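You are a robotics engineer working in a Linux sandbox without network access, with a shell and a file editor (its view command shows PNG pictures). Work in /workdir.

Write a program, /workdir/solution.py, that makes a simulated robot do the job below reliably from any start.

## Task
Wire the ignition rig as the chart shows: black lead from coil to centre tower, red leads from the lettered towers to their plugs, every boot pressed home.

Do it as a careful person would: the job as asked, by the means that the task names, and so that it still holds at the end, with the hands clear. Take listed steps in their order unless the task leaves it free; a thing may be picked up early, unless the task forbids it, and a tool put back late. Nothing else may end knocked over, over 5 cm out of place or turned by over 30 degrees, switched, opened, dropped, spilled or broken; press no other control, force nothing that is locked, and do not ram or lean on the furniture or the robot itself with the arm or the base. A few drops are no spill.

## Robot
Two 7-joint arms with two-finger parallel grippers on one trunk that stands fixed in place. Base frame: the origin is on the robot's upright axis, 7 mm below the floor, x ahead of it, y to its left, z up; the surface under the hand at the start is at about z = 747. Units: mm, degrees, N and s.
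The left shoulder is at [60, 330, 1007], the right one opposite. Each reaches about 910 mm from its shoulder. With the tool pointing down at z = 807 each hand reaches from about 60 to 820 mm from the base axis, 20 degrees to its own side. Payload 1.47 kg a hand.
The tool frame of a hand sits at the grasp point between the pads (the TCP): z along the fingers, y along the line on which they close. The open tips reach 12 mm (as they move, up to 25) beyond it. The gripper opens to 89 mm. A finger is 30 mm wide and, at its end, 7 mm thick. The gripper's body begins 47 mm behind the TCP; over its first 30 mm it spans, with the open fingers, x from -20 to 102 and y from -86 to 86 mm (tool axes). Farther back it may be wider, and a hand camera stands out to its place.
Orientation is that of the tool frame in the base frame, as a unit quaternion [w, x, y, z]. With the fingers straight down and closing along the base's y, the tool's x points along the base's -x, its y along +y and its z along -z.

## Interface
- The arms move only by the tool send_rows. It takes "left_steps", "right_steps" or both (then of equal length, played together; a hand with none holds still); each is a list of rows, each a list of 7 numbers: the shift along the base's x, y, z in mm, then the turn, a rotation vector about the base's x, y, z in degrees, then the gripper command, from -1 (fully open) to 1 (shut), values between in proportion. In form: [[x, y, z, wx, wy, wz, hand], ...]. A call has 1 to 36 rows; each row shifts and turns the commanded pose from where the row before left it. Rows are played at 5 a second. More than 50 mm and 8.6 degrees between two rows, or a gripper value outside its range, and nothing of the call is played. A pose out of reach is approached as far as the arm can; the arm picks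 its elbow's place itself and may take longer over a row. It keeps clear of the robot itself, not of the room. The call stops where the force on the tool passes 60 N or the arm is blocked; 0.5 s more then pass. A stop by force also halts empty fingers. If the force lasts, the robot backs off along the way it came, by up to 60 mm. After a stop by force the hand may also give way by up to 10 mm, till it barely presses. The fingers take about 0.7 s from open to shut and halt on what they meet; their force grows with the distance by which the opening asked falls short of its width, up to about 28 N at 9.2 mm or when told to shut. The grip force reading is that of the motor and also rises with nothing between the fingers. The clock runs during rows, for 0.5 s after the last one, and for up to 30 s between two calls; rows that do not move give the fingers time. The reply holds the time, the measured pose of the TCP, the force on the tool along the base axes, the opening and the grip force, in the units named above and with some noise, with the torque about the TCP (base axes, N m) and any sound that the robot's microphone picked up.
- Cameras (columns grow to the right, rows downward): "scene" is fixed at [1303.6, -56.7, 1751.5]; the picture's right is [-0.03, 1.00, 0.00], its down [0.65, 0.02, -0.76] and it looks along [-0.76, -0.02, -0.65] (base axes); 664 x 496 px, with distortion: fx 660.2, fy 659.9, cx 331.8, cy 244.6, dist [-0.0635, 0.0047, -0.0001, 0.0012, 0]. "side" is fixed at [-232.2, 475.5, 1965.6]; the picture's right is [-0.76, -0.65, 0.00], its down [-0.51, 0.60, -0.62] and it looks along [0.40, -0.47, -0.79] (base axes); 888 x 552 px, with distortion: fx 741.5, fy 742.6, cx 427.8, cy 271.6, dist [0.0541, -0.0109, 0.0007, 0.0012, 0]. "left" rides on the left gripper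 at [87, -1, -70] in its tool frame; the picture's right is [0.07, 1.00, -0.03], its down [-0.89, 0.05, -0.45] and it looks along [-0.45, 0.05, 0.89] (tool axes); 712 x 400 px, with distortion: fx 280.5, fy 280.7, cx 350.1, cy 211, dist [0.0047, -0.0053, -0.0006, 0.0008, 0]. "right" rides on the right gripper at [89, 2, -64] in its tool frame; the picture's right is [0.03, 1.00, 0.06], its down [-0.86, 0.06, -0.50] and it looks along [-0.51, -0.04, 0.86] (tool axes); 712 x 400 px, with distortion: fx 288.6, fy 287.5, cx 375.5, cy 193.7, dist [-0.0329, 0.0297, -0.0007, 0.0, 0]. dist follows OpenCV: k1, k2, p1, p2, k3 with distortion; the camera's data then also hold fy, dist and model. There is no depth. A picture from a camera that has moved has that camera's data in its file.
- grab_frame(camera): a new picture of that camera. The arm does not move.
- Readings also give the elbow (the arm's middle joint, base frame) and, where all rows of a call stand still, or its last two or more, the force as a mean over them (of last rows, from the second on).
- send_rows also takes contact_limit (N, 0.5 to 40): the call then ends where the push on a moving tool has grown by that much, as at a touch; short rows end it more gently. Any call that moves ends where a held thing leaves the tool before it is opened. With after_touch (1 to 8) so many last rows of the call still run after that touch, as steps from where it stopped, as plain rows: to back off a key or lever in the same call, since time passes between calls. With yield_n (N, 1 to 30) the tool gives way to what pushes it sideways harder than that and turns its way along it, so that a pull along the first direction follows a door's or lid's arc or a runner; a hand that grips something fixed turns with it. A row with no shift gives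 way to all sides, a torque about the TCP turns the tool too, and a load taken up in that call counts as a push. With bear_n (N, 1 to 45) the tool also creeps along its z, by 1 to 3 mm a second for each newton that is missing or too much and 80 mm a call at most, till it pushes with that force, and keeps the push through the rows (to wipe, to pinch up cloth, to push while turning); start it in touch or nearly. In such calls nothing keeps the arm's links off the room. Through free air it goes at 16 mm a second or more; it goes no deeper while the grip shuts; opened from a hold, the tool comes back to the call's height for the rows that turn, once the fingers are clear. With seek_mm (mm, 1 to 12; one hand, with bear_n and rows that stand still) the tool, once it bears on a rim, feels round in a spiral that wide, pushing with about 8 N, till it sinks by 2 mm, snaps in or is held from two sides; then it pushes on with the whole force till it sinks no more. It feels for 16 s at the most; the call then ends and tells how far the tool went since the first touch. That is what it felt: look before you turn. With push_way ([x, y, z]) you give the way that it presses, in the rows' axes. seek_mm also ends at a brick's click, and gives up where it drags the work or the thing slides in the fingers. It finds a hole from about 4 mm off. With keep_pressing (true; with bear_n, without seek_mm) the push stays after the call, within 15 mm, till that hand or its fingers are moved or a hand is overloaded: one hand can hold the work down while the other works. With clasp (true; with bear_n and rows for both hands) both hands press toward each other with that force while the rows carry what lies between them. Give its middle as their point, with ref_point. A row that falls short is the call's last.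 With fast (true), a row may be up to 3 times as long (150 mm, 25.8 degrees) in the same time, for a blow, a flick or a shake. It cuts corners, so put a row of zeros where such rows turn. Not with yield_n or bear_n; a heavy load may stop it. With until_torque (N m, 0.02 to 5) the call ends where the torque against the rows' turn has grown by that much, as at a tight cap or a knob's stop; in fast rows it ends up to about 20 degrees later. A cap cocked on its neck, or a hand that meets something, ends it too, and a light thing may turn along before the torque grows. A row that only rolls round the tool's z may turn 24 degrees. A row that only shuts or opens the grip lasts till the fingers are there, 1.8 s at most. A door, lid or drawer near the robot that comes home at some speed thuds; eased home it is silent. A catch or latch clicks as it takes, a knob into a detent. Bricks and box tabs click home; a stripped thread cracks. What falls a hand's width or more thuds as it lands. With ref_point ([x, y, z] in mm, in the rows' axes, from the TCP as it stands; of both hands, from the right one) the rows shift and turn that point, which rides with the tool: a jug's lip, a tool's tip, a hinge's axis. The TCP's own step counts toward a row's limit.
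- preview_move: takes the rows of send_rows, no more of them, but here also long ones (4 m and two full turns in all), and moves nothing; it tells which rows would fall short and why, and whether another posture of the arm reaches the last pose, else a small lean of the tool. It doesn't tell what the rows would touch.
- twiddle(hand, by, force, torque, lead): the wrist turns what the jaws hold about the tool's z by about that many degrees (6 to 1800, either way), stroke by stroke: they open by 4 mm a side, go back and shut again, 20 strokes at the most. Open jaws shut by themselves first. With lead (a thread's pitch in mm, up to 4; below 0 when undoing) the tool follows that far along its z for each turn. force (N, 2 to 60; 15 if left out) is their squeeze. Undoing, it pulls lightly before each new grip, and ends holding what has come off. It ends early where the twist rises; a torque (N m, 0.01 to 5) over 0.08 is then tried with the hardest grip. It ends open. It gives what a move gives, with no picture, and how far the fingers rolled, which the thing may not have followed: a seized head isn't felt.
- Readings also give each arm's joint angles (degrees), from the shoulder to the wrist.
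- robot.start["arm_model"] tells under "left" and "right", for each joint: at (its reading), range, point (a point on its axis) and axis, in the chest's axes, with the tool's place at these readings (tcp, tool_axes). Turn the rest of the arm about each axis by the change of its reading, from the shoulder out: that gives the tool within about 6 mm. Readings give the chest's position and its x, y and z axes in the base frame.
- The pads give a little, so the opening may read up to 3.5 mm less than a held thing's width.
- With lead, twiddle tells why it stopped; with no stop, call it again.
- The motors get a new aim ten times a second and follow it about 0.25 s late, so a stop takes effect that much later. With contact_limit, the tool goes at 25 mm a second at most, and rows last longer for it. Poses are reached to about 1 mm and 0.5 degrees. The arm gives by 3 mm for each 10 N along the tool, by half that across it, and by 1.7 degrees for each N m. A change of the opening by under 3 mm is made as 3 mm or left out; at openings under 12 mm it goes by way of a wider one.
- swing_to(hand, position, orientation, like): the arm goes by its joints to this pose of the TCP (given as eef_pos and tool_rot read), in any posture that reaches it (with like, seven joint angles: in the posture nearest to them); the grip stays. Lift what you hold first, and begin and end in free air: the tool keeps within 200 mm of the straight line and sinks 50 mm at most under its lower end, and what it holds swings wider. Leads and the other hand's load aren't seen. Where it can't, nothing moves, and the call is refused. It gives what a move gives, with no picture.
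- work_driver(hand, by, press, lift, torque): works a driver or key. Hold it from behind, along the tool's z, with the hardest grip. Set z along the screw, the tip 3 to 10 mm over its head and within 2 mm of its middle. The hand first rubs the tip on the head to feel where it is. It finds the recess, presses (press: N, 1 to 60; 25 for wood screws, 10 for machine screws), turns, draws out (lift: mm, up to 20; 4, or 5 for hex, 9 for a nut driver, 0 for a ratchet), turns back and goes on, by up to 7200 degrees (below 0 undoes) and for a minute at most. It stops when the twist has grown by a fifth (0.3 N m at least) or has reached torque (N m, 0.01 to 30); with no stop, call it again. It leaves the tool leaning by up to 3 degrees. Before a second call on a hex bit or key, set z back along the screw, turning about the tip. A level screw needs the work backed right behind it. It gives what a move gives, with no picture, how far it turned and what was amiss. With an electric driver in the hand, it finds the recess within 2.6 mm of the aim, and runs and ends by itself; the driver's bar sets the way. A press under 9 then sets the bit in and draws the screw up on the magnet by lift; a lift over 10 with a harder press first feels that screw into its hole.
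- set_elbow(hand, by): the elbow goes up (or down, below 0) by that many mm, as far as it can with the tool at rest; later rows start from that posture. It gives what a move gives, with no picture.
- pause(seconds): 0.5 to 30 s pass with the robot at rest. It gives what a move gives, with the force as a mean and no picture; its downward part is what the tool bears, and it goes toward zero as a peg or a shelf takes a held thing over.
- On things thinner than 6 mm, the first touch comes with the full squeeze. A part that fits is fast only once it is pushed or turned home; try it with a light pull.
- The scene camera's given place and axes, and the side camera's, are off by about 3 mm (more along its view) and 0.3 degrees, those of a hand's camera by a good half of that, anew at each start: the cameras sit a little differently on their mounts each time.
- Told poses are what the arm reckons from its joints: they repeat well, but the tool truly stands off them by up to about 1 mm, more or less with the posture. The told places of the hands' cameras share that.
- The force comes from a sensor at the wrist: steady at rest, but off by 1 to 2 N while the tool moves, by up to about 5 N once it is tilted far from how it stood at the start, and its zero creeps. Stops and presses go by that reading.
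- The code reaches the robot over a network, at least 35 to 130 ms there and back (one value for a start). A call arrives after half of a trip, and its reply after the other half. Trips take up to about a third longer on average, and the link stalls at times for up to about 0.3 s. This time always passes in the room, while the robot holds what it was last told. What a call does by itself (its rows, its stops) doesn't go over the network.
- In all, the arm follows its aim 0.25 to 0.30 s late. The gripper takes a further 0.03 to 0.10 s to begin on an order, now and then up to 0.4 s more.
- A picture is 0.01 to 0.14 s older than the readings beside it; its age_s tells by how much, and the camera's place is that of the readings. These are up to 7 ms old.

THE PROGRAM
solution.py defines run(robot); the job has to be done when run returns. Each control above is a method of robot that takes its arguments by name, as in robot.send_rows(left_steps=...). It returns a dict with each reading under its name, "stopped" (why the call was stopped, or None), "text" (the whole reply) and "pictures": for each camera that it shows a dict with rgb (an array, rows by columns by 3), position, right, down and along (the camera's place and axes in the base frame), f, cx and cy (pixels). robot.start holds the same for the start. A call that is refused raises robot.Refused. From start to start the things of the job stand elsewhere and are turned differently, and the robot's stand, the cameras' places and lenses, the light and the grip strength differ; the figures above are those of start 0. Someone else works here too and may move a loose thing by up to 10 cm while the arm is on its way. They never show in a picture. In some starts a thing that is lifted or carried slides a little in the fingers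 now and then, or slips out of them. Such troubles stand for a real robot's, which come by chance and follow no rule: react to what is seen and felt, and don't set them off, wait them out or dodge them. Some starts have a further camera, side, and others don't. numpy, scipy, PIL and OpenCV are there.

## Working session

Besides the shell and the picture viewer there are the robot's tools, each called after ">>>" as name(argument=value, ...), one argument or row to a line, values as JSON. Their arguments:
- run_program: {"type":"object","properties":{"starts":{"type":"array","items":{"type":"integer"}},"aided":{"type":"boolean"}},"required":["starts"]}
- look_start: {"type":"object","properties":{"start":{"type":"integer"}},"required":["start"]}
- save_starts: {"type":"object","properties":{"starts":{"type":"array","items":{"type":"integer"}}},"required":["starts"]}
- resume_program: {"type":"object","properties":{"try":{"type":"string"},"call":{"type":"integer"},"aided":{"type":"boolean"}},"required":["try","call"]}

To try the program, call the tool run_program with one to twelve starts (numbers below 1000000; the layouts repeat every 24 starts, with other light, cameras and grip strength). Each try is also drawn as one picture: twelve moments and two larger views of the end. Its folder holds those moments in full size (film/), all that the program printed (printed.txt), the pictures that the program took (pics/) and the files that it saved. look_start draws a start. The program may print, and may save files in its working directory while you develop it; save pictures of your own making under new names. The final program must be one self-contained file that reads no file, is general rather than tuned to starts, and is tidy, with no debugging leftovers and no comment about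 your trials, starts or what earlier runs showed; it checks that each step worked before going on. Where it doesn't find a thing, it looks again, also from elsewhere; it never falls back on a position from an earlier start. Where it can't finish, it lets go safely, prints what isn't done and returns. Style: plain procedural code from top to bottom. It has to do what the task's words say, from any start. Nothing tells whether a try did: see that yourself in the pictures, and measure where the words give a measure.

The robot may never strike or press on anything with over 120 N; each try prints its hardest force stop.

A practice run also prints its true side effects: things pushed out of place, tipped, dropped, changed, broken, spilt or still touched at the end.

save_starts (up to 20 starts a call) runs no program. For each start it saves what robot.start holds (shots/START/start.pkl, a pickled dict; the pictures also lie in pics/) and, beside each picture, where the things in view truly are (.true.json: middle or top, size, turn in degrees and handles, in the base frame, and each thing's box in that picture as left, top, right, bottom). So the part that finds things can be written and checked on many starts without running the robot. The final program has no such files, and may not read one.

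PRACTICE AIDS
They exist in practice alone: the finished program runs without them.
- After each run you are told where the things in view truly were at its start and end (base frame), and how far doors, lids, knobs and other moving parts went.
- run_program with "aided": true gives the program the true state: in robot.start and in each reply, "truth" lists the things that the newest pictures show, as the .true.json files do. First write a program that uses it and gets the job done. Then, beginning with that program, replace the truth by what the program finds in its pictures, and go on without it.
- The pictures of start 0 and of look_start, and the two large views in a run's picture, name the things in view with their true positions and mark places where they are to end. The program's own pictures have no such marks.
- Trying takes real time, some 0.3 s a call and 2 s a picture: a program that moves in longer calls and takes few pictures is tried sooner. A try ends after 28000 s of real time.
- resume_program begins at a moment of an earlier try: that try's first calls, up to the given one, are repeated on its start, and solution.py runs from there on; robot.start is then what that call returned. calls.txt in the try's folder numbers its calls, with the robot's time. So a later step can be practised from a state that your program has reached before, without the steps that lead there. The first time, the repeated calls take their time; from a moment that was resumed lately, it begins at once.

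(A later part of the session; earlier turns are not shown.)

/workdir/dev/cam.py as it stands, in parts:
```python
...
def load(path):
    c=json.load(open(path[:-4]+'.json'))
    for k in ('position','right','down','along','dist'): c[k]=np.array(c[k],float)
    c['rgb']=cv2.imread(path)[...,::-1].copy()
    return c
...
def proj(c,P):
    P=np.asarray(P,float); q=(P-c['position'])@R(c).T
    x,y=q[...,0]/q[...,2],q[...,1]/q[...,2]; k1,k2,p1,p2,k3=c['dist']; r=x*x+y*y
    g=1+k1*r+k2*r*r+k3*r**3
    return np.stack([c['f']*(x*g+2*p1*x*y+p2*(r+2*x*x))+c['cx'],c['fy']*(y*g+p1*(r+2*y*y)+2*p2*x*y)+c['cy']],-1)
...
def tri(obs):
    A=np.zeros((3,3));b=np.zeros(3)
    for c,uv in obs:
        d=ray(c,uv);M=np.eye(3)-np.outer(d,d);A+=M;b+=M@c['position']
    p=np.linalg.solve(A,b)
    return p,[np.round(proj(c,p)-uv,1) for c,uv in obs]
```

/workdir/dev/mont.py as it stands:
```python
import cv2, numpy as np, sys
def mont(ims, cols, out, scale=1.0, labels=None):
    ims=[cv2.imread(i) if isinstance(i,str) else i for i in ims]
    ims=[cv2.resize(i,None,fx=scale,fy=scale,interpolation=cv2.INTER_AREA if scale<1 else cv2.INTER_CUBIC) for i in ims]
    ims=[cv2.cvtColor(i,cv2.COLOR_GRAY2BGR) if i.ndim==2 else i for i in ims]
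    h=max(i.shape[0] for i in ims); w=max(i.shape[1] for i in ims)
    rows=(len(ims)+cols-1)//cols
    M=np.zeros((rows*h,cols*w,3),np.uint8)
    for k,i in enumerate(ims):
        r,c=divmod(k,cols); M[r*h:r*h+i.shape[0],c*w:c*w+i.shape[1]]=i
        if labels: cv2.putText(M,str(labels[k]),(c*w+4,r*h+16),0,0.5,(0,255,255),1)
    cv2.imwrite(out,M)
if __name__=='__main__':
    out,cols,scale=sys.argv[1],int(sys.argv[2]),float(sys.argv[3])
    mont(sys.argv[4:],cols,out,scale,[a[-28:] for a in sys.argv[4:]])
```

```bash
cd /workdir; ls -la --time-style=full-iso runs/007_*/survey.pkl | cut -c25-; cut -c1-200 runs/007_start0/printed.txt | head -12; P=runs/007_start13/pics; python3 dev/mont.py v/a.png 2 1 $(ls $P/*.png | tail -8)
```

```text
 11048562 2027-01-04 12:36:16.198716542 +0000 runs/007_start0/survey.pkl
 11048138 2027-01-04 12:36:39.748819382 +0000 runs/007_start1/survey.pkl
 11048239 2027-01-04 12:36:18.573111726 +0000 runs/007_start13/survey.pkl
 11048382 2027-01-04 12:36:58.380242009 +0000 runs/007_start15/survey.pkl
 11048005 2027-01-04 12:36:38.062717464 +0000 runs/007_start16/survey.pkl
 11048137 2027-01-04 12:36:38.134717467 +0000 runs/007_start18/survey.pkl
 11048267 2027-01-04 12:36:40.402965070 +0000 runs/007_start21/survey.pkl
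 11047835 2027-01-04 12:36:16.226716543 +0000 runs/007_start4/survey.pkl
 11048221 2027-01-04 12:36:17.387575348 +0000 runs/007_start6/survey.pkl
swing left [ 330.  470. 1060.] want [-31.7 -43.3  -0.  140.6   6.2  73.1 -33. ] 0.0 got [-31.2, -43.1, -0.4, 140.6, 5.8, 73.0, -32.6] [-0.3  0.6 -0.6] None 3.1
swing right [ 330. -470. 1060.] want [-31.8 -43.2  -0.  140.5   6.2  73.1 -33.1] 0.0 got [-30.9, -43.2, -0.4, 140.6, 5.6, 72.9, -32.3] [ 0.3  0.2 -0.5] None 6.2
swing left [ 545.1  271.2 1045.5] want [  3.6  -6.7   0.  114.6   9.   61.7  -3. ] 0.0 got [3.6, -6.7, 0.1, 114.6, 8.9, 61.6, -2.9] [ 0.2 -0.9 -0.2] None 7.9
swing left [ 573.2   46.3 1038.8] want [ 32.2  11.3   0.   95.1 -10.6  61.7  32.4] 0.0 got [31.6, 11.4, 0.7, 95.0, -10.9, 61.8, 32.8] [ 0.2 -0.2 -0.2] None 9.5
swing left [ 322.9   46.3 1027.2] want [ 59.2 -28.6   0.  139.7 -28.   58.9  68.1] 0.0 got [56.3, -28.8, 2.5, 140.0, -26.4, 58.3, 67.0] [-0.8  0.4 -0.3] None 11.5
swing left [ 331.3  290.3 1040.5] want [  2.1 -55.4  -0.1 151.3   8.4  69.7  -2.4] 0.0 got [2.2, -55.5, -0.1, 151.3, 8.2, 69.7, -2.4] [-0.1  0.3  0.1] None 13.8
swing left [ 330.  470. 1060.] want [-31.7 -43.3  -0.  140.6   6.2  73.1 -33. ] 0.0 got [-30.8, -43.2, -0.9, 140.5, 5.8, 73.2, -33.0] [-0.3  0.5  0.3] None 15.5
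swing right [ 548.  -305.6 1047.6] want [  0.4  -8.8   0.  117.3   7.1  58.1   0.5] 0.0 got [-0.7, -9.0, 0.8, 117.5, 7.3, 58.1, 0.4] [-0.9 -1.5  0.8] None 17.8
swing right [ 576.   -80.4 1040.1] want [ 30.1   7.1   0.  101.3 -14.9  58.   38.7] 0.0 got [28.1, 7.2, 2.1, 101.1, -15.2, 58.3, 39.1] [ 0.1 -0.2  0.1] None 20.3
swing right [ 325.3  -80.4 1029.1] want [ 58.3 -34.2   0.  144.2 -32.1  60.6  74.6] 0.0 got [55.4, -34.4, 2.4, 144.5, -30.7, 59.7, 73.2] [-0.2 -0.3 -0.1] None 22.2
swing right [ 334.1 -324.7 1042.8] want [ -4.6 -57.8  -0.1 152.7   7.8  68.1  -2.8] 0.0 got [-4.3, -57.5, -0.3, 152.6, 7.5, 68.1, -2.5] [ 0.2 -0.5 -0.4] None 24.7
swing right [ 330. -470. 1060.] want [-31.8 -43.2  -0.  140.5   6.2  73.1 -33.1] 0.0 got [-30.9, -43.4, -0.6, 140.7, 5.7, 73.0, -32.8] [-0.3  0.2  0. ] None 27.0
```

View /workdir/v/a.png

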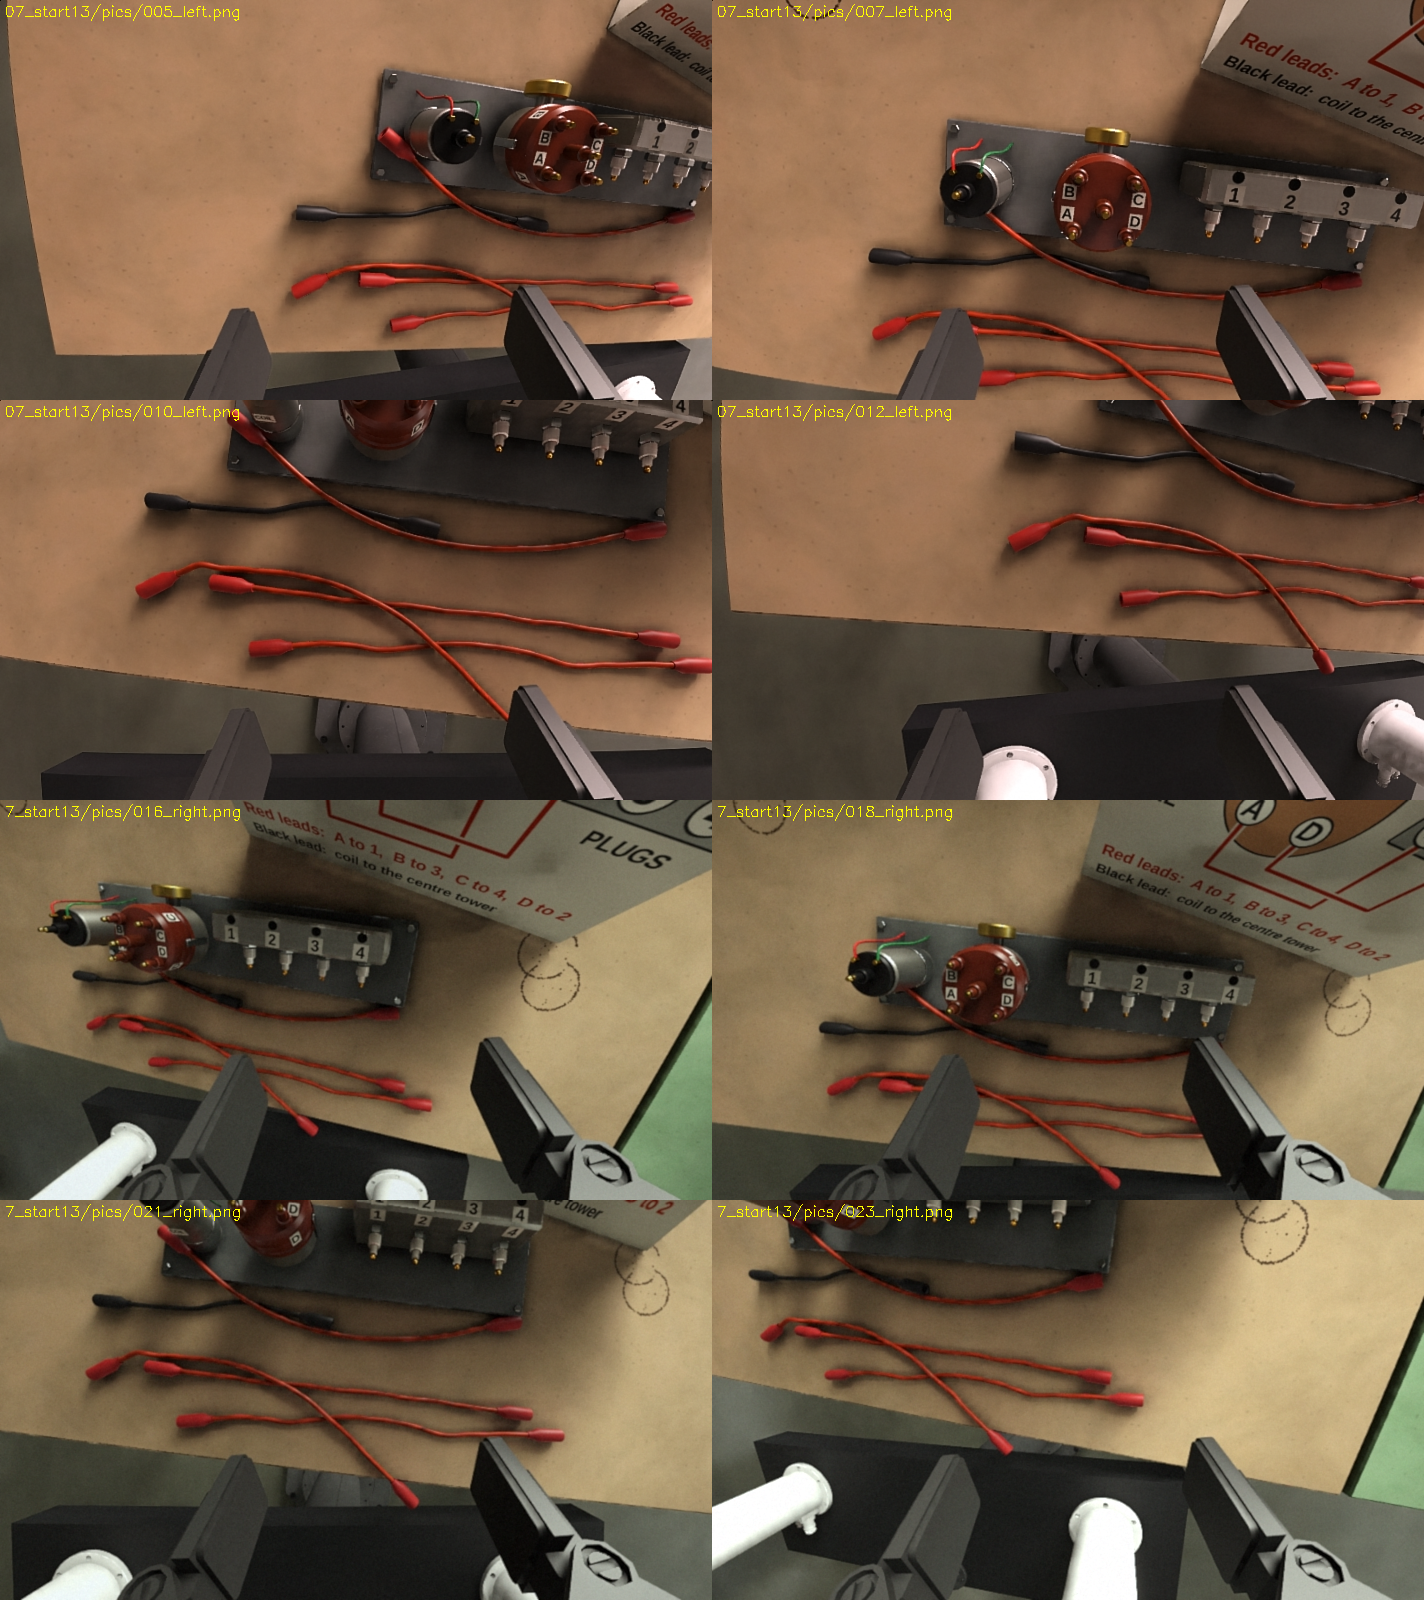

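```bash
cd /workdir/dev; cat > t1.py <<'E'
from cam import *
np.set_printoptions(precision=1,suppress=True,linewidth=200)
P='../runs/007_start13/pics/'
c={n:load(P+f'{n:03d}_{h}.png') for n,h in ((5,'left'),(7,'left'),(10,'left'),(16,'right'),(18,'right'),(21,'right'))}
off={5:(0,0),7:(712,0),10:(0,400),16:(0,800),18:(712,800),21:(0,1200)}
def a(n,u,v): return c[n],(u-off[n][0],v-off[n][1])
for k,o in dict(coil=[a(5,470,139),a(7,955,192),a(16,41,929),a(18,849,979)],M=[a(5,592,154),a(7,1105,211),a(16,111,945),a(18,970,993)],p1=[a(5,616,177),a(7,1208,234),a(10,498,450),a(16,250,966),a(18,1087,1009),a(21,371,1256)],p4=[a(7,1351,249),a(10,646,468),a(16,363,985),a(18,1205,1022),a(21,497,1271)]).items(): print(k,tri(o))
P='../runs/003_start2/pics/'
def ortho(c,z,ur,vr,k=4):
    th=np.radians(-3.53);U=np.array([np.cos(th),np.sin(th),0]);V=np.array([-np.sin(th),np.cos(th),0])
    u,v=np.meshgrid(np.arange(ur[1],ur[0],-1/k),np.arange(vr[1],vr[0],-1/k),indexing='ij')
    X=np.array([618.3,15.8,z])+u[...,None]*U+v[...,None]*V
    im=cv2.remap(c['rgb'][...,::-1].copy(),proj(c,X).astype(np.float32),None,cv2.INTER_CUBIC)
    im=(255*(im/255.)**0.7).astype(np.uint8)
    for uu in range(ur[0],ur[1],10):
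        for vv in range(vr[0],vr[1],10): cv2.circle(im,(int((vr[1]-vv)*k),int((ur[1]-uu)*k)),2 if uu%50==0 and vv%50==0 else 1,(255,255,0),-1)
    for uu in range(ur[0]+10,ur[1],20): cv2.putText(im,str(uu),(0,int((ur[1]-uu)*k)+4),0,0.4,(0,255,255))
    for vv in range(vr[0]+10,vr[1],20): cv2.putText(im,str(vv),(int((vr[1]-vv)*k)-12,12),0,0.4,(0,255,255))
    return im
from mont import mont
mont([ortho(load(P+'004_left.png'),834.5,(-70,70),(-70,170)),ortho(load(P+'009_left.png'),837,(-70,70),(-70,170)),ortho(load(P+'015_right.png'),824,(-70,70),(-330,-90)),ortho(load(P+'015_right.png'),785.7,(-70,70),(-330,-90)),ortho(load(P+'002_left.png'),741,(-80,80),(-20,220)),ortho(load(P+'002_left.png'),824,(-80,80),(-230,10))],2,'../v/a.png')
E
python3 t1.py
```

```text
coil (array([600.5, 146.6, 875.1]), [array([ 1.5, -1.8]), array([-2.7,  1.1]), array([1.5, 0.9]), array([ 0.6, -0.5])])
M (array([585.4,  23.4, 881. ]), [array([ 3.9, -0.2]), array([-2.3,  1.2]), array([ 4.2, -1.5]), array([-2.9,  1.2])])
p1 (array([544.1, -99.3, 797.6]), [array([-1.1, -0.4]), array([ 1.1, -1.7]), array([ 1. , -3.8]), array([0.3, 0.7]), array([-2.6,  1.5]), array([1.9, 2.3])])
p4 (array([ 525.5, -265.1,  795.4]), [array([ 1.5, -1.8]), array([ 2. , -1.5]), array([-0.9, -1.1]), array([-1.5,  0.8]), array([0.3, 2.8])])
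```

View /workdir/v/a.png

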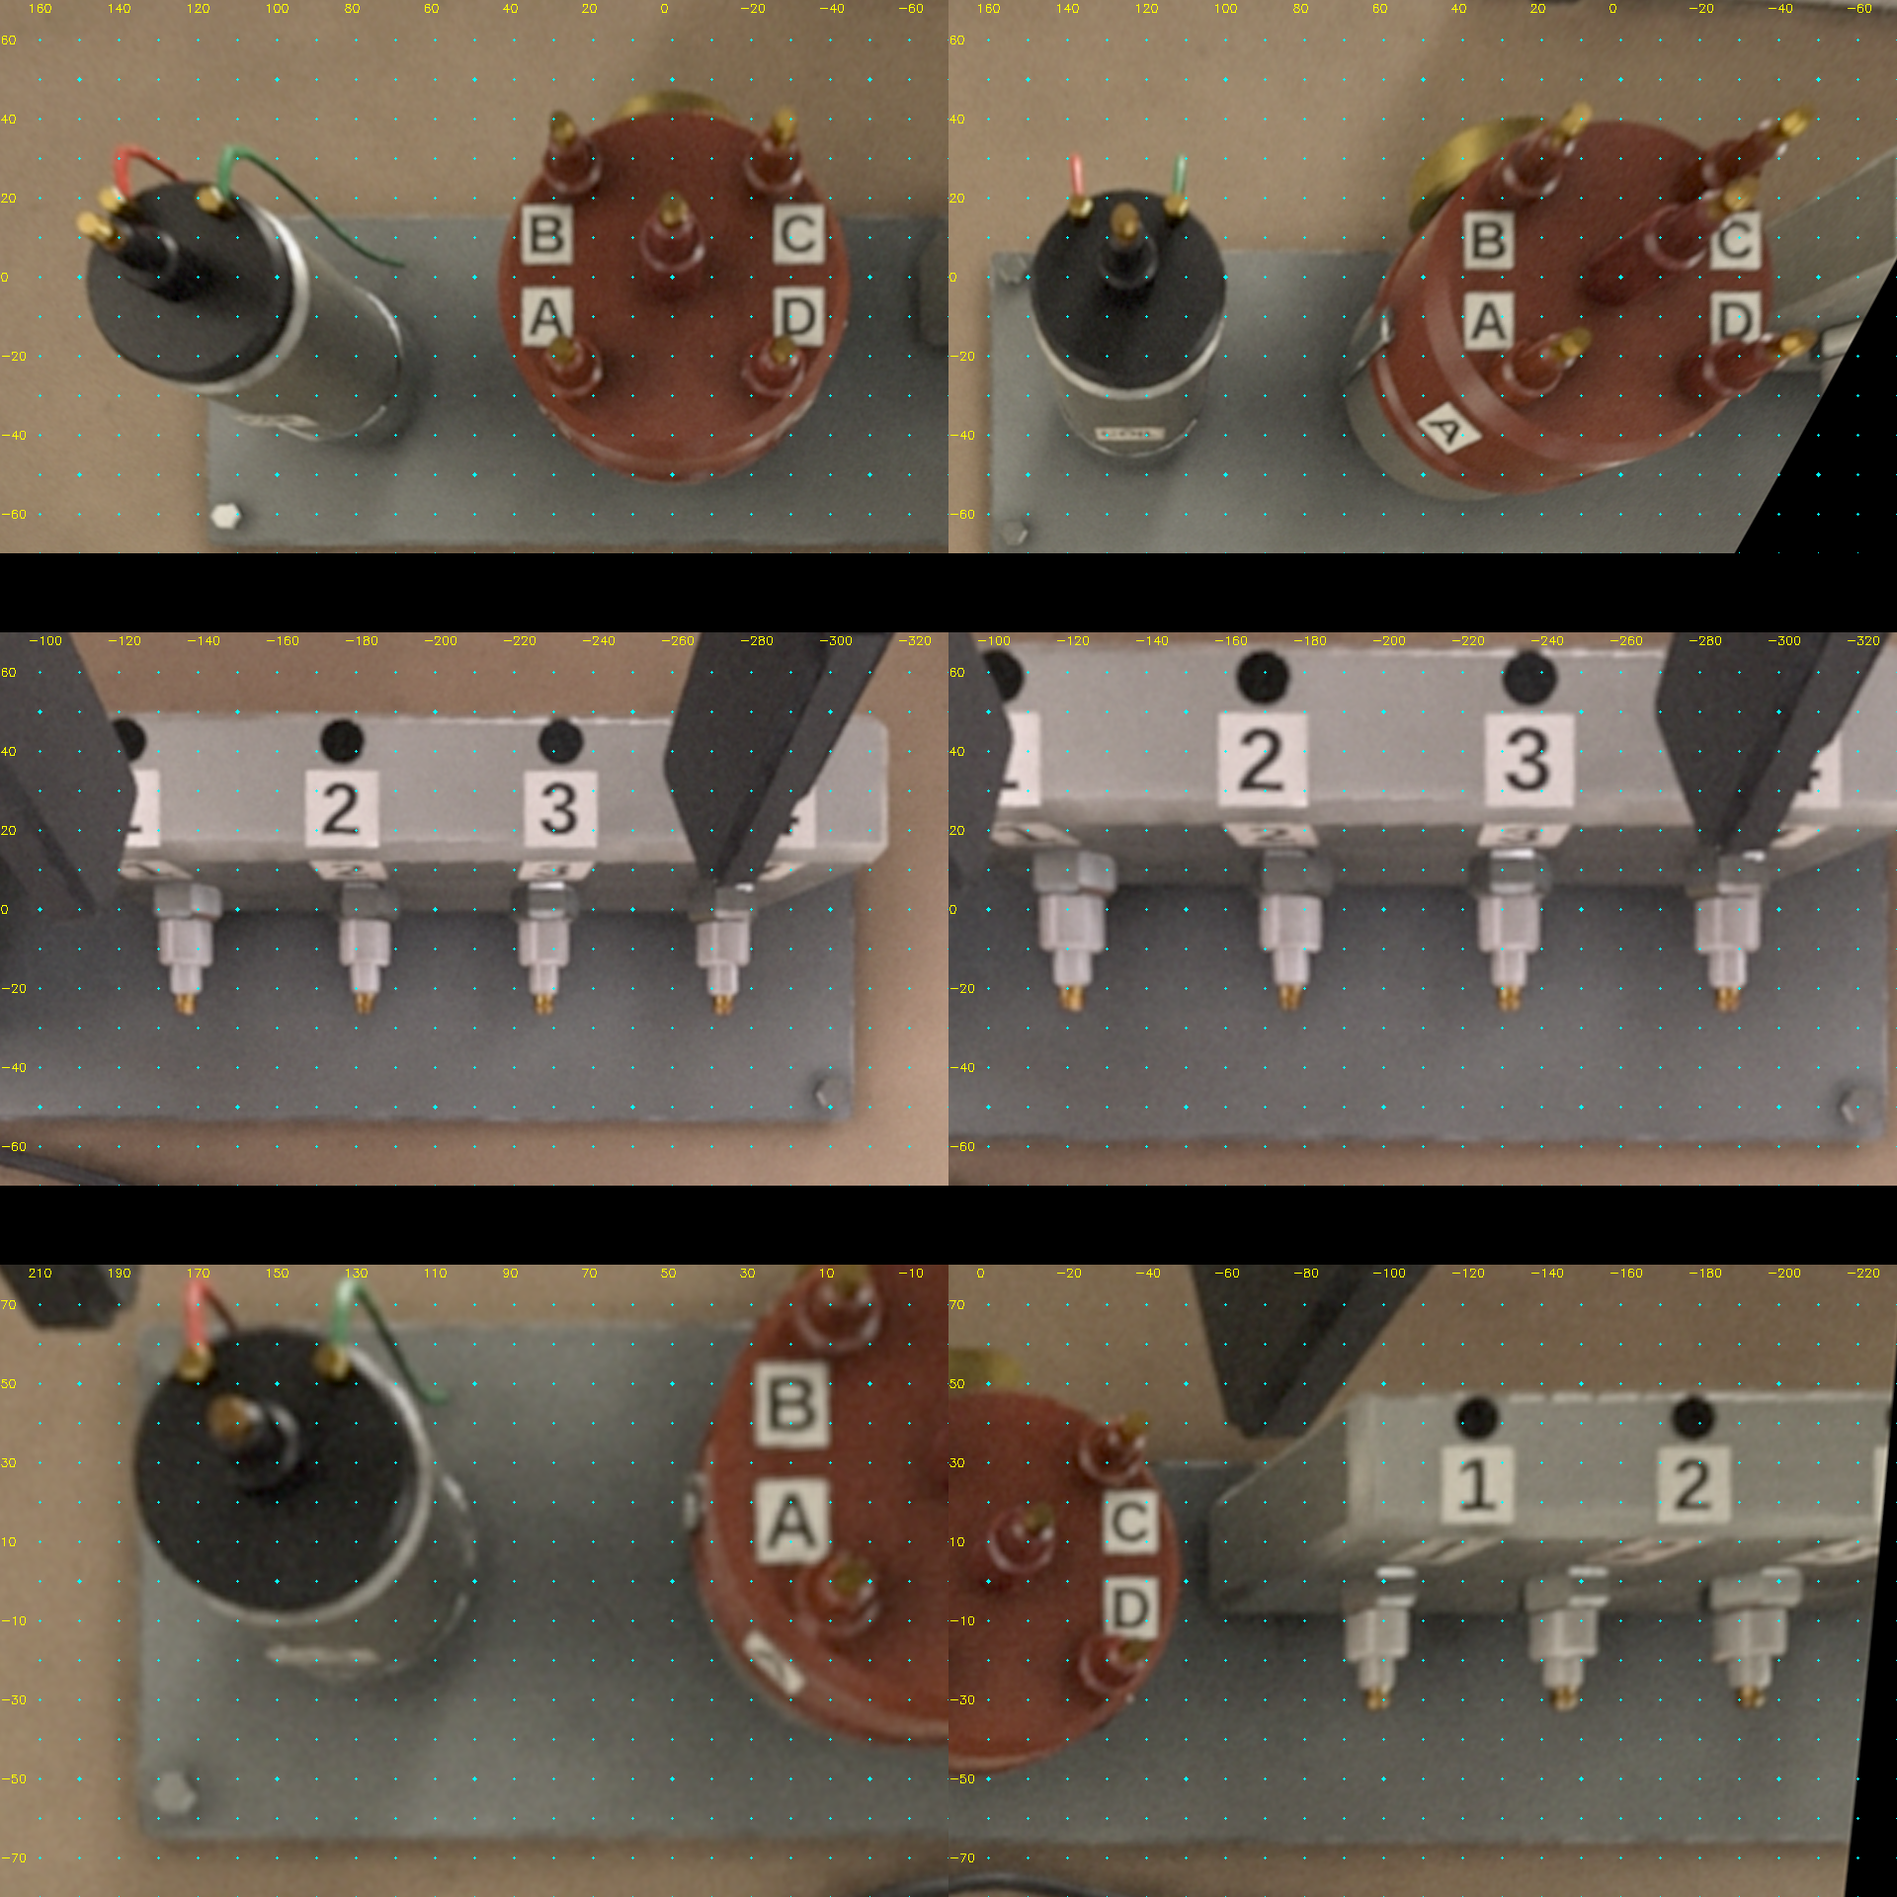

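```bash
mkdir -p /workdir/dev/parts; cd /workdir/dev; cat > parts/10_head.py <<'E'
"""Wire the ignition rig: black lead first, then the red leads' plug ends, then their tower ends.

Lengths are in mm, angles in degrees, forces in N. The rig's frame has its origin on the table under the
centre tower, u pointing away from the robot, v to the left and z up.
"""
import itertools

import cv2
import numpy as np
from scipy.optimize import least_squares, linear_sum_assignment
from scipy.spatial import cKDTree
from scipy.spatial.transform import Rotation

HANDS = ("left", "right")
SIDE = {"left": 1, "right": -1}
OTHER = {"left": "right", "right": "left"}
AHEAD, LEFTWARD, UP = np.eye(3)

# The rig's own dimensions: each terminal's tip, and the marks by which the rig is located.
PLUG_V = [-121.5 - 55.0 * k for k in range(4)]
TERMINALS = {"coil": (0, 125, 125), "centre": (0, 0, 132),
             "A": (-25, 25, 121), "B": (25, 25, 121), "C": (25, -25, 121), "D": (-25, -25, 121),
             **{str(k + 1): (-25, v, 51) for k, v in enumerate(PLUG_V)}}
CAP_LABELS = {"A": (-10.7, 31.8), "B": (10.7, 31.8), "C": (10.7, -31.8), "D": (-10.7, -31.8)}
MARKS = ([((u, v, 100), (10, 9)) for u, v in CAP_LABELS.values()]
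         + [((32, v, 90), (17, 13)) for v in PLUG_V]
         + [((-15, v, 51), (14, 13)) for v in PLUG_V])

state = {}


E
cat > parts/20_geom.py <<'E'
# ---------------------------------------------------------------- geometry

def norm(v):
    return np.linalg.norm(v, axis=-1)


def unit(v):
    v = np.asarray(v, float)
    return v / np.maximum(norm(v)[..., None], 1e-9)


def across(v, axis):
    """The direction of v with its part along the axis taken out."""
    return unit(v - axis * np.sum(v * axis, -1, keepdims=True))


def turn(vector):
    return Rotation.from_rotvec(vector, degrees=True).as_matrix()


def turn_vector(matrix):
    return Rotation.from_matrix(matrix).as_rotvec(degrees=True)


def angle(a, b):
    return np.degrees(np.arccos(np.clip(np.sum(unit(a) * unit(b), -1), -1, 1)))


def grid(*ranges):
    return np.stack(np.meshgrid(*ranges, indexing="ij"), -1)


def from_rig(points, rig=None):
    rig = state["rig"] if rig is None else rig
    return np.asarray(points, float) @ turn(rig[3] * UP).T + rig[:3]


def to_rig(points):
    return (points - state["rig"][:3]) @ turn(state["rig"][3] * UP)


def rig_direction(azimuth):
    return turn((state["rig"][3] + azimuth) * UP)[:, 0]


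# ---------------------------------------------------------------- cameras

def lens(view, rays):
    """Pixels of rays given in the camera's axes; far outside the picture for rays it can't see."""
    depth = np.maximum(rays[..., 2], 1e-6)
    x, y = rays[..., 0] / depth, rays[..., 1] / depth
    k1, k2, p1, p2, k3 = view["dist"]
    r = np.minimum(x * x + y * y, 4.5)
    gain = 1 + r * (k1 + r * (k2 + r * k3))
    pixels = np.stack([view["f"] * (x * gain + 2 * p1 * x * y + p2 * (r + 2 * x * x)) + view["cx"],
                       view["fy"] * (y * gain + p1 * (r + 2 * y * y) + 2 * p2 * x * y) + view["cy"]], -1)
    unseen = (r >= 4.5) | (1 + r * (3 * k1 + r * (5 * k2 + r * 7 * k3)) < 0.2)
    return np.where(unseen[..., None], -1e4, pixels)


def project(view, points):
    return lens(view, (points - view["position"]) @ view["axes"].T)


def resample(image, pixels, outside=0):
    return cv2.remap(image, pixels.astype(np.float32), None, cv2.INTER_LINEAR, borderValue=outside)


def remounted(view, error):
    """The view with its camera moved and turned on the bracket."""
    position, axes = view["told"]
    return {**view, "position": position + error[:3] @ axes, "axes": turn(error[3:]).T @ axes}


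E
cat > parts/40_rig.py <<'E'
# ---------------------------------------------------------------- finding the rig

def mark_template(index, pitch):
    """A mark's brightness seen from above: a letter's label, a plug's label with its dot, or a plug."""
    (u0, v0, _), (half_u, half_v) = MARKS[index]
    fine = 4
    cells = [round(half / pitch) for half in (half_u, half_v)]
    u, v = np.moveaxis(grid(*[(np.arange((2 * n + 1) * fine) + 0.5) / fine - n - 0.5 for n in cells]) * pitch, -1, 0)
    if index < 4:
        shade = 1.0 * ((abs(u) < 7.3) & (abs(v) < 6.2)) - 0.35 * ((abs(u) < 4.5) & (abs(v) < 4))
    elif index < 8:
        u = u + u0
        shade = (0.3 * ((abs(u - 25) < 9.5) & (abs(v) < 9)) - 0.3 * ((abs(u - 25) < 6.5) & (abs(v) < 4.5))
                 - 0.6 * (np.hypot(u - 42, v) < 5.5))
    else:
        u = u + u0
        shade = np.maximum(1.0 * ((u > -19) & (abs(v) < np.where(u > -10, 7.7, 4.5))), 0.4 * ((u > -25) & (abs(v) < 3)))
    shade = cv2.GaussianBlur(shade.astype(np.float32), (0, 0), 0.7 * fine / pitch)
    return cv2.resize(shade, None, fx=1 / fine, fy=1 / fine, interpolation=cv2.INTER_AREA)


def paleness(view):
    return view["rgb"][..., 1:].mean(-1, dtype=np.float32)


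def search_rig(views):
    """The rig's rough place (x, y, table height, yaw) and how well its marks match there."""
    pitch, table = 1.5, state["table guess"]
    plane = grid(np.arange(-300, 300, pitch), np.arange(-560, 330, pitch), [0.0])[:, :, 0]
    templates = [mark_template(i, pitch) for i in (0, 4, 8)]
    images = [paleness(view) for view in views]
    best = (-1, None)
    for yaw in range(-36, 37, 3):
        frame = np.array([600, 30, table, yaw], float)
        total = 0
        for kind, template in enumerate(templates):
            marks = [place for place, _ in MARKS[4 * kind:4 * kind + 4]]
            points = from_rig(plane + marks[0][2] * UP, frame)
            rows, columns = np.array(template.shape) // 2
            matches = [cv2.matchTemplate(resample(image, project(view, points)), template, cv2.TM_CCOEFF_NORMED)
                       for view, image in zip(views, images)]
            match = np.mean([cv2.dilate(np.maximum(m, 0) ** 2, np.ones((7, 7))) for m in matches], 0)
            match = np.pad(cv2.GaussianBlur(match, (0, 0), 2), ((rows, rows), (columns, columns)))
            for u, v, _ in marks:
                total = total + np.roll(match, (-round(u / pitch), -round(v / pitch)), (0, 1)) / len(MARKS)
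        if total.max() > best[0]:
            best = (total.max(), np.r_[from_rig(plane.reshape(-1, 3)[total.argmax()], frame), yaw])
    return best[1], best[0]


def sight_marks(view, rig, reach):
    """Indices and pixels of the marks that a view shows within reach of where they are expected."""
    pitch, image, indices, pixels = 0.5, paleness(view), [], []
    for index, (place, halves) in enumerate(MARKS):
        centre, axes = from_rig(place, rig), turn(rig[3] * UP).T[:2]
        sight = unit(view["position"] - centre)
        if index >= 8:
            axes[1] = unit(np.cross(sight, axes[0]))
        points = centre + grid(*[np.arange(-half - reach, half + reach + 0.1, pitch) for half in halves]) @ axes
        window = project(view, points)
        inner = round(reach / pitch)
        hidden = resample(view["hidden"], window, 1)[inner:-inner, inner:-inner]
        if hidden.any() or sight @ np.cross(*axes) < (0.85 if index >= 8 else 0.55):
            continue
        match = cv2.matchTemplate(resample(image, window), mark_template(index, pitch), cv2.TM_CCOEFF_NORMED)
        match = cv2.resize(match, None, fx=5, fy=5, interpolation=cv2.INTER_LANCZOS4)
        shift = (np.array(np.unravel_index(match.argmax(), match.shape)) - 2) / 5 * pitch - reach
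        if match.max() > 0.6 and abs(shift).max() < reach - 0.5:
            indices.append(index)
            pixels.append(project(view, centre + shift @ axes))
    return indices, np.reshape(pixels, (-1, 2))


def fit_rig(views, rig):
    """Refine the rig's place together with both cameras' seats; gives the number of marks that agree."""
    places = np.array([place for place, _ in MARKS], float)
    spread = np.tile([1.7, 1.7, 2.5, 0.2, 0.2, 0.2], 2)
    values = np.r_[rig, state["mount"]["left"], state["mount"]["right"]]

    def seated(values):
        mounts = dict(zip(HANDS, values[4:].reshape(2, 6)))
        return [remounted(view, mounts[view["hand"]]) for view in views]

    def misses(values):
        return np.concatenate([project(view, from_rig(places[indices], values[:4])) - pixels
                               for view, (indices, pixels) in zip(seated(values), sightings)])

    for reach in (10, 5, 3):
        sightings = [sight_marks(view, values[:4], reach) for view in seated(values)]
        values = least_squares(lambda x: np.r_[misses(x).ravel(), x[4:] / spread], values, loss="soft_l1").x
    state["debug"] = (sightings, misses(values), seated(values))  #DEBUG
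    return values[:4], dict(zip(HANDS, values[4:].reshape(2, 6))), int(np.sum(norm(misses(values)) < 2))


E
cat > off.py <<'E'
import glob,pickle,sys,time,os
sys.path.insert(0,'/workdir/dev')
for f in sorted(glob.glob('/workdir/dev/parts/*.py')): exec(compile(open(f).read(),f,'exec'))
from mont import mont
np.set_printoptions(precision=1,suppress=True,linewidth=200)
def oldview(h,c,r):
    v={k:c[k] for k in('rgb','f','fy','cx','cy','dist')}
    v.update(hand=h,told=(c['position'],np.array([c['right'],c['down'],c['along']])),hidden=np.zeros(c['rgb'].shape[:2],np.uint8))
    return remounted(v,np.zeros(6))
E
cat > t2.py <<'E'
from off import *
for f in sorted(glob.glob('../runs/007_*/survey.pkl')):
    st,out=pickle.load(open(f,'rb'))
    views=[oldview(h,c,r) for h,c,r,t in out]
    state.update({'table guess':741,'mount':{h:np.zeros(6) for h in HANDS}})
    t=time.time(); rig,sc=search_rig([views[i] for i in(1,4,5)]); t1=time.time()
    r2,m,n=fit_rig(views,rig)
    s,mis,_=state['debug']
    print(f[-22:-11],rig,round(float(sc),2),r2,n,len(mis),np.median(norm(mis)).round(2),m['left'],m['right'],round(t1-t,1),round(time.time()-t1,1))
E
python3 t2.py
```

```text
/007_start0 [532.5 -54.1 741.   -3. ] 0.51 [536.5 -49.6 743.8  -3.4] 49 59 1.22 [ 1.8  0.4  9.4  0.6 -0.1 -0.1] [-0.6  1.1  7.   0.6 -0.1 -0.1] 2.8 0.6
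/007_start1 [650.3  -2.6 741.  -15. ] 0.53 [647.5   1.3 746.2 -14. ] 38 42 1.05 [ 1.3 -0.3  6.5  0.1 -0.2 -0. ] [-2.1 -0.4  5.6  0.1  0.1 -0.1] 2.6 0.5
007_start13 [580.6  18.  741.   -6. ] 0.5 [583.7  19.8 741.2  -7.2] 42 47 1.09 [ 1.3  0.1  5.   0.4 -0.1 -0.2] [-0.2  0.8  9.9  0.2 -0.1 -0. ] 2.7 0.5
007_start15 [547.5  97.  741.    0. ] 0.6 [549.5  96.2 737.7  -0.7] 62 67 1.01 [ 2.  -0.5  6.5  0.2  0.1 -0. ] [-0.6  3.3  5.7  0.8  0.   0. ] 2.8 0.6
007_start16 [698.   59.5 741.   12. ] 0.44 [698.6  62.  740.3  12.5] 17 21 1.12 [ 1.   1.4  0.8 -0.1 -0.1 -0. ] [-0.6 -1.1  1.9  0.1 -0.3 -0. ] 2.7 0.4
007_start18 [698.8  37.2 741.   -6. ] 0.62 [695.5  37.8 733.1  -4.7] 39 40 0.98 [ 0.4  1.   7.2 -0.  -0.1  0. ] [ 0.3 -1.5  2.8 -0.   0.4 -0.2] 2.9 0.5
007_start21 [554.1  13.9 741.   -3. ] 0.54 [554.1  13.9 731.9  -4.7] 62 62 0.92 [ 0.2 -0.4 11.5  0.1  0.1  0.1] [ 0.2  1.2  7.3 -0.   0.1  0.2] 3.1 0.6
/007_start4 [700.1  20.5 741.   -6. ] 0.58 [699.7  21.9 747.9  -7. ] 35 39 1.31 [ 1.7  0.6  3.4  0.2 -0.  -0.1] [-1.6 -0.8  5.1  0.2  0.   0. ] 3.0 0.5
/007_start6 [590.8  31.5 741.    6. ] 0.66 [589.6  30.8 732.8   5.9] 53 55 0.83 [ 3.4  2.3  2.9  0.  -0.1  0.1] [-1.  -1.4  3.5  0.1  0.1 -0.2] 3.1 0.6
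```

```bash
cd /workdir/dev; cat > t3.py <<'E'
from off import *
def rays(v,px):
    K=np.array([[v['f'],0,v['cx']],[0,v['fy'],v['cy']],[0,0,1]])
    n=cv2.undistortPointsIter(np.array(px,float).reshape(-1,1,2),K,v['dist'],None,None,(3,30,1e-6)).reshape(-1,2)
    return unit(np.c_[n,np.ones(len(n))])
def tri(obs):
    A=0;b=0
    for v,px in obs:
        d=rays(v,px)[0]@v['axes'];M=np.eye(3)-np.outer(d,d);A=A+M;b=b+M@v['position']
    p=np.linalg.solve(A,b); return p,np.array([project(v,p)-px for v,px in obs])
if __name__=='__main__':
  for f in sorted(glob.glob('../runs/007_*/survey.pkl')):
    st,out=pickle.load(open(f,'rb'))
    views=[oldview(h,c,r) for h,c,r,t in out]
    state.update({'table guess':741,'mount':{h:np.zeros(6) for h in HANDS}})
    rig,sc=search_rig([views[i] for i in(1,4,5)])
    r2,m,n=fit_rig(views,rig); s,mis,_=state['debug']
    b=[t for t in st['truth'] if 'boot' in t['name']]; tz=np.median([t['centre'][2] for t in b])-b[0]['size'][2]*.19
    r2[2]=tz; state['rig']=r2
    print(f[-22:-11],b[0]['size'],round(tz,1))
    o=[];E=[]
    for i in range(12):
        obs=[(v,px[idx.index(i)]) for v,(idx,px) in zip(views,s) if i in idx]
        if len(obs)>2: p,e=tri(obs); o.append(str(to_rig(p)-MARKS[i][0])); E+=list(norm(e))
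        else: o.append('-')
    print('  ',*o[:4],'\n  ',*o[4:8],'\n  ',*o[8:],np.median(E).round(2))
E
python3 t3.py
```

```text
/007_start0 [19.0, 19.0, 50.0] 746.5
   [-1.   0.9  3.6] [-1.9  1.2  4.3] [-1.3  1.   4.2] [-0.1  0.9  3.7] 
   [-0.6 -2.5  1.6] [-0.4 -2.6  1.6] [ 0.2 -2.8  1.4] - 
   [-3.6 -2.9  4.2] [-3.1 -3.   3.5] [-2.5 -3.1  3.7] [-2.4 -3.3  2.9] 0.7
/007_start1 [19.0, 19.0, 48.0] 749.9
   [1.3 0.2 0.1] [ 0.5  0.5 -0.1] [1.  0.  0.7] [2.2 0.1 0.3] 
   [ 1.3 -2.8 -1.6] [ 1.2 -2.6 -2. ] [ 1.6 -2.5 -1.9] - 
   [-0.6 -3.6 -0.2] [-0.2 -3.2  0.3] [ 0.3 -2.7  0.7] [ 0.5 -2.8  0.3] 0.74
007_start13 [19.0, 19.0, 49.0] 745.7
   [0.3 2.6 2. ] - [-0.5  2.3  1.1] [0.1 2.3 0.9] 
   [ 0.4 -0.4 -0.1] [ 1.2 -0.7  0.5] [ 1.5 -1.2 -0.2] [ 1.9 -1.7 -0.6] 
   [-2.1 -1.9  1. ] [-1.6 -2.   0.2] [-1.6 -1.9  0.8] [-0.3 -2.1  1.6] 1.57
007_start15 [19.0, 19.0, 48.0] 740.9
   [-0.2  3.6  0.7] [-1.3  3.4  1.2] [-0.7  3.5  0.9] [0.4 3.6 0.6] 
   [-0.5  0.2 -1.5] [-0.2  0.2 -1.4] [ 0.2  0.2 -1.4] [ 0.5  0.1 -1. ] 
   [-2.7 -1.  -0.2] [-2.3 -0.6 -0.2] [-1.7 -0.6 -0.5] [-1.2 -0.7  0.3] 0.57
007_start16 [19.0, 19.0, 48.0] 735.9
   [1.2 0.5 2.3] [0.8 0.8 2.1] [0.3 0.7 2.3] [1.9 0.3 2. ] 
   - - - - 
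   - [ 0.9 -4.2  1.5] - - 1.66
007_start18 [17.0, 17.0, 43.0] 737.8
   [2.3 1.4 0.5] [1.5 1.6 0.7] [1.1 1.5 1. ] [2.2 1.5 0.9] 
   [0.5 0.1 1.2] [0.2 1.4 2.1] - - 
   [ 1.5 -1.   0.6] [ 1.5 -0.1  1.4] [1.5 0.5 1.5] [1.6 0.8 2. ] 1.88
007_start21 [17.0, 17.0, 43.0] 737.8
   [2.  1.7 1.8] [1.  2.  1.8] [1.4 1.7 1.7] [2.4 1.4 1.8] 
   [ 1.8 -0.9 -0. ] [ 2.2 -0.7 -0. ] [ 2.2 -0.7  0.4] [ 2.5 -0.3  0.5] 
   [ 2.4 -1.6  1.1] [ 2.8 -1.   1.8] - - 1.01
/007_start4 [19.0, 19.0, 50.0] 749.5
   [ 0.7  1.6 -0.4] - [-0.1  1.5  0. ] [ 1.1  1.5 -0.1] 
   - [ 0.9 -1.9 -2.6] [ 1.4 -2.1 -2.6] [ 1.9 -2.3 -2.8] 
   [-2.1 -2.3 -1.1] [-1.4 -2.4 -1.2] [-0.7 -2.6 -1.4] [-0.  -3.  -0.7] 0.54
/007_start6 [17.0, 17.0, 44.0] 732.6
   [2.  3.4 2.5] [2.7 3.5 1.4] [2.2 3.4 1.8] [2.6 2.9 2.4] 
   [ 1.2 -0.3 -1. ] [ 1.2 -0.5 -1.2] [ 0.3 -1.  -1. ] [ 0.7 -1.2 -1.1] 
   [ 1.3 -0.5  1.4] [ 1.4 -1.   0.5] [ 1.8 -1.3  0.5] [ 1.6 -0.4  2.6] 1.65
```

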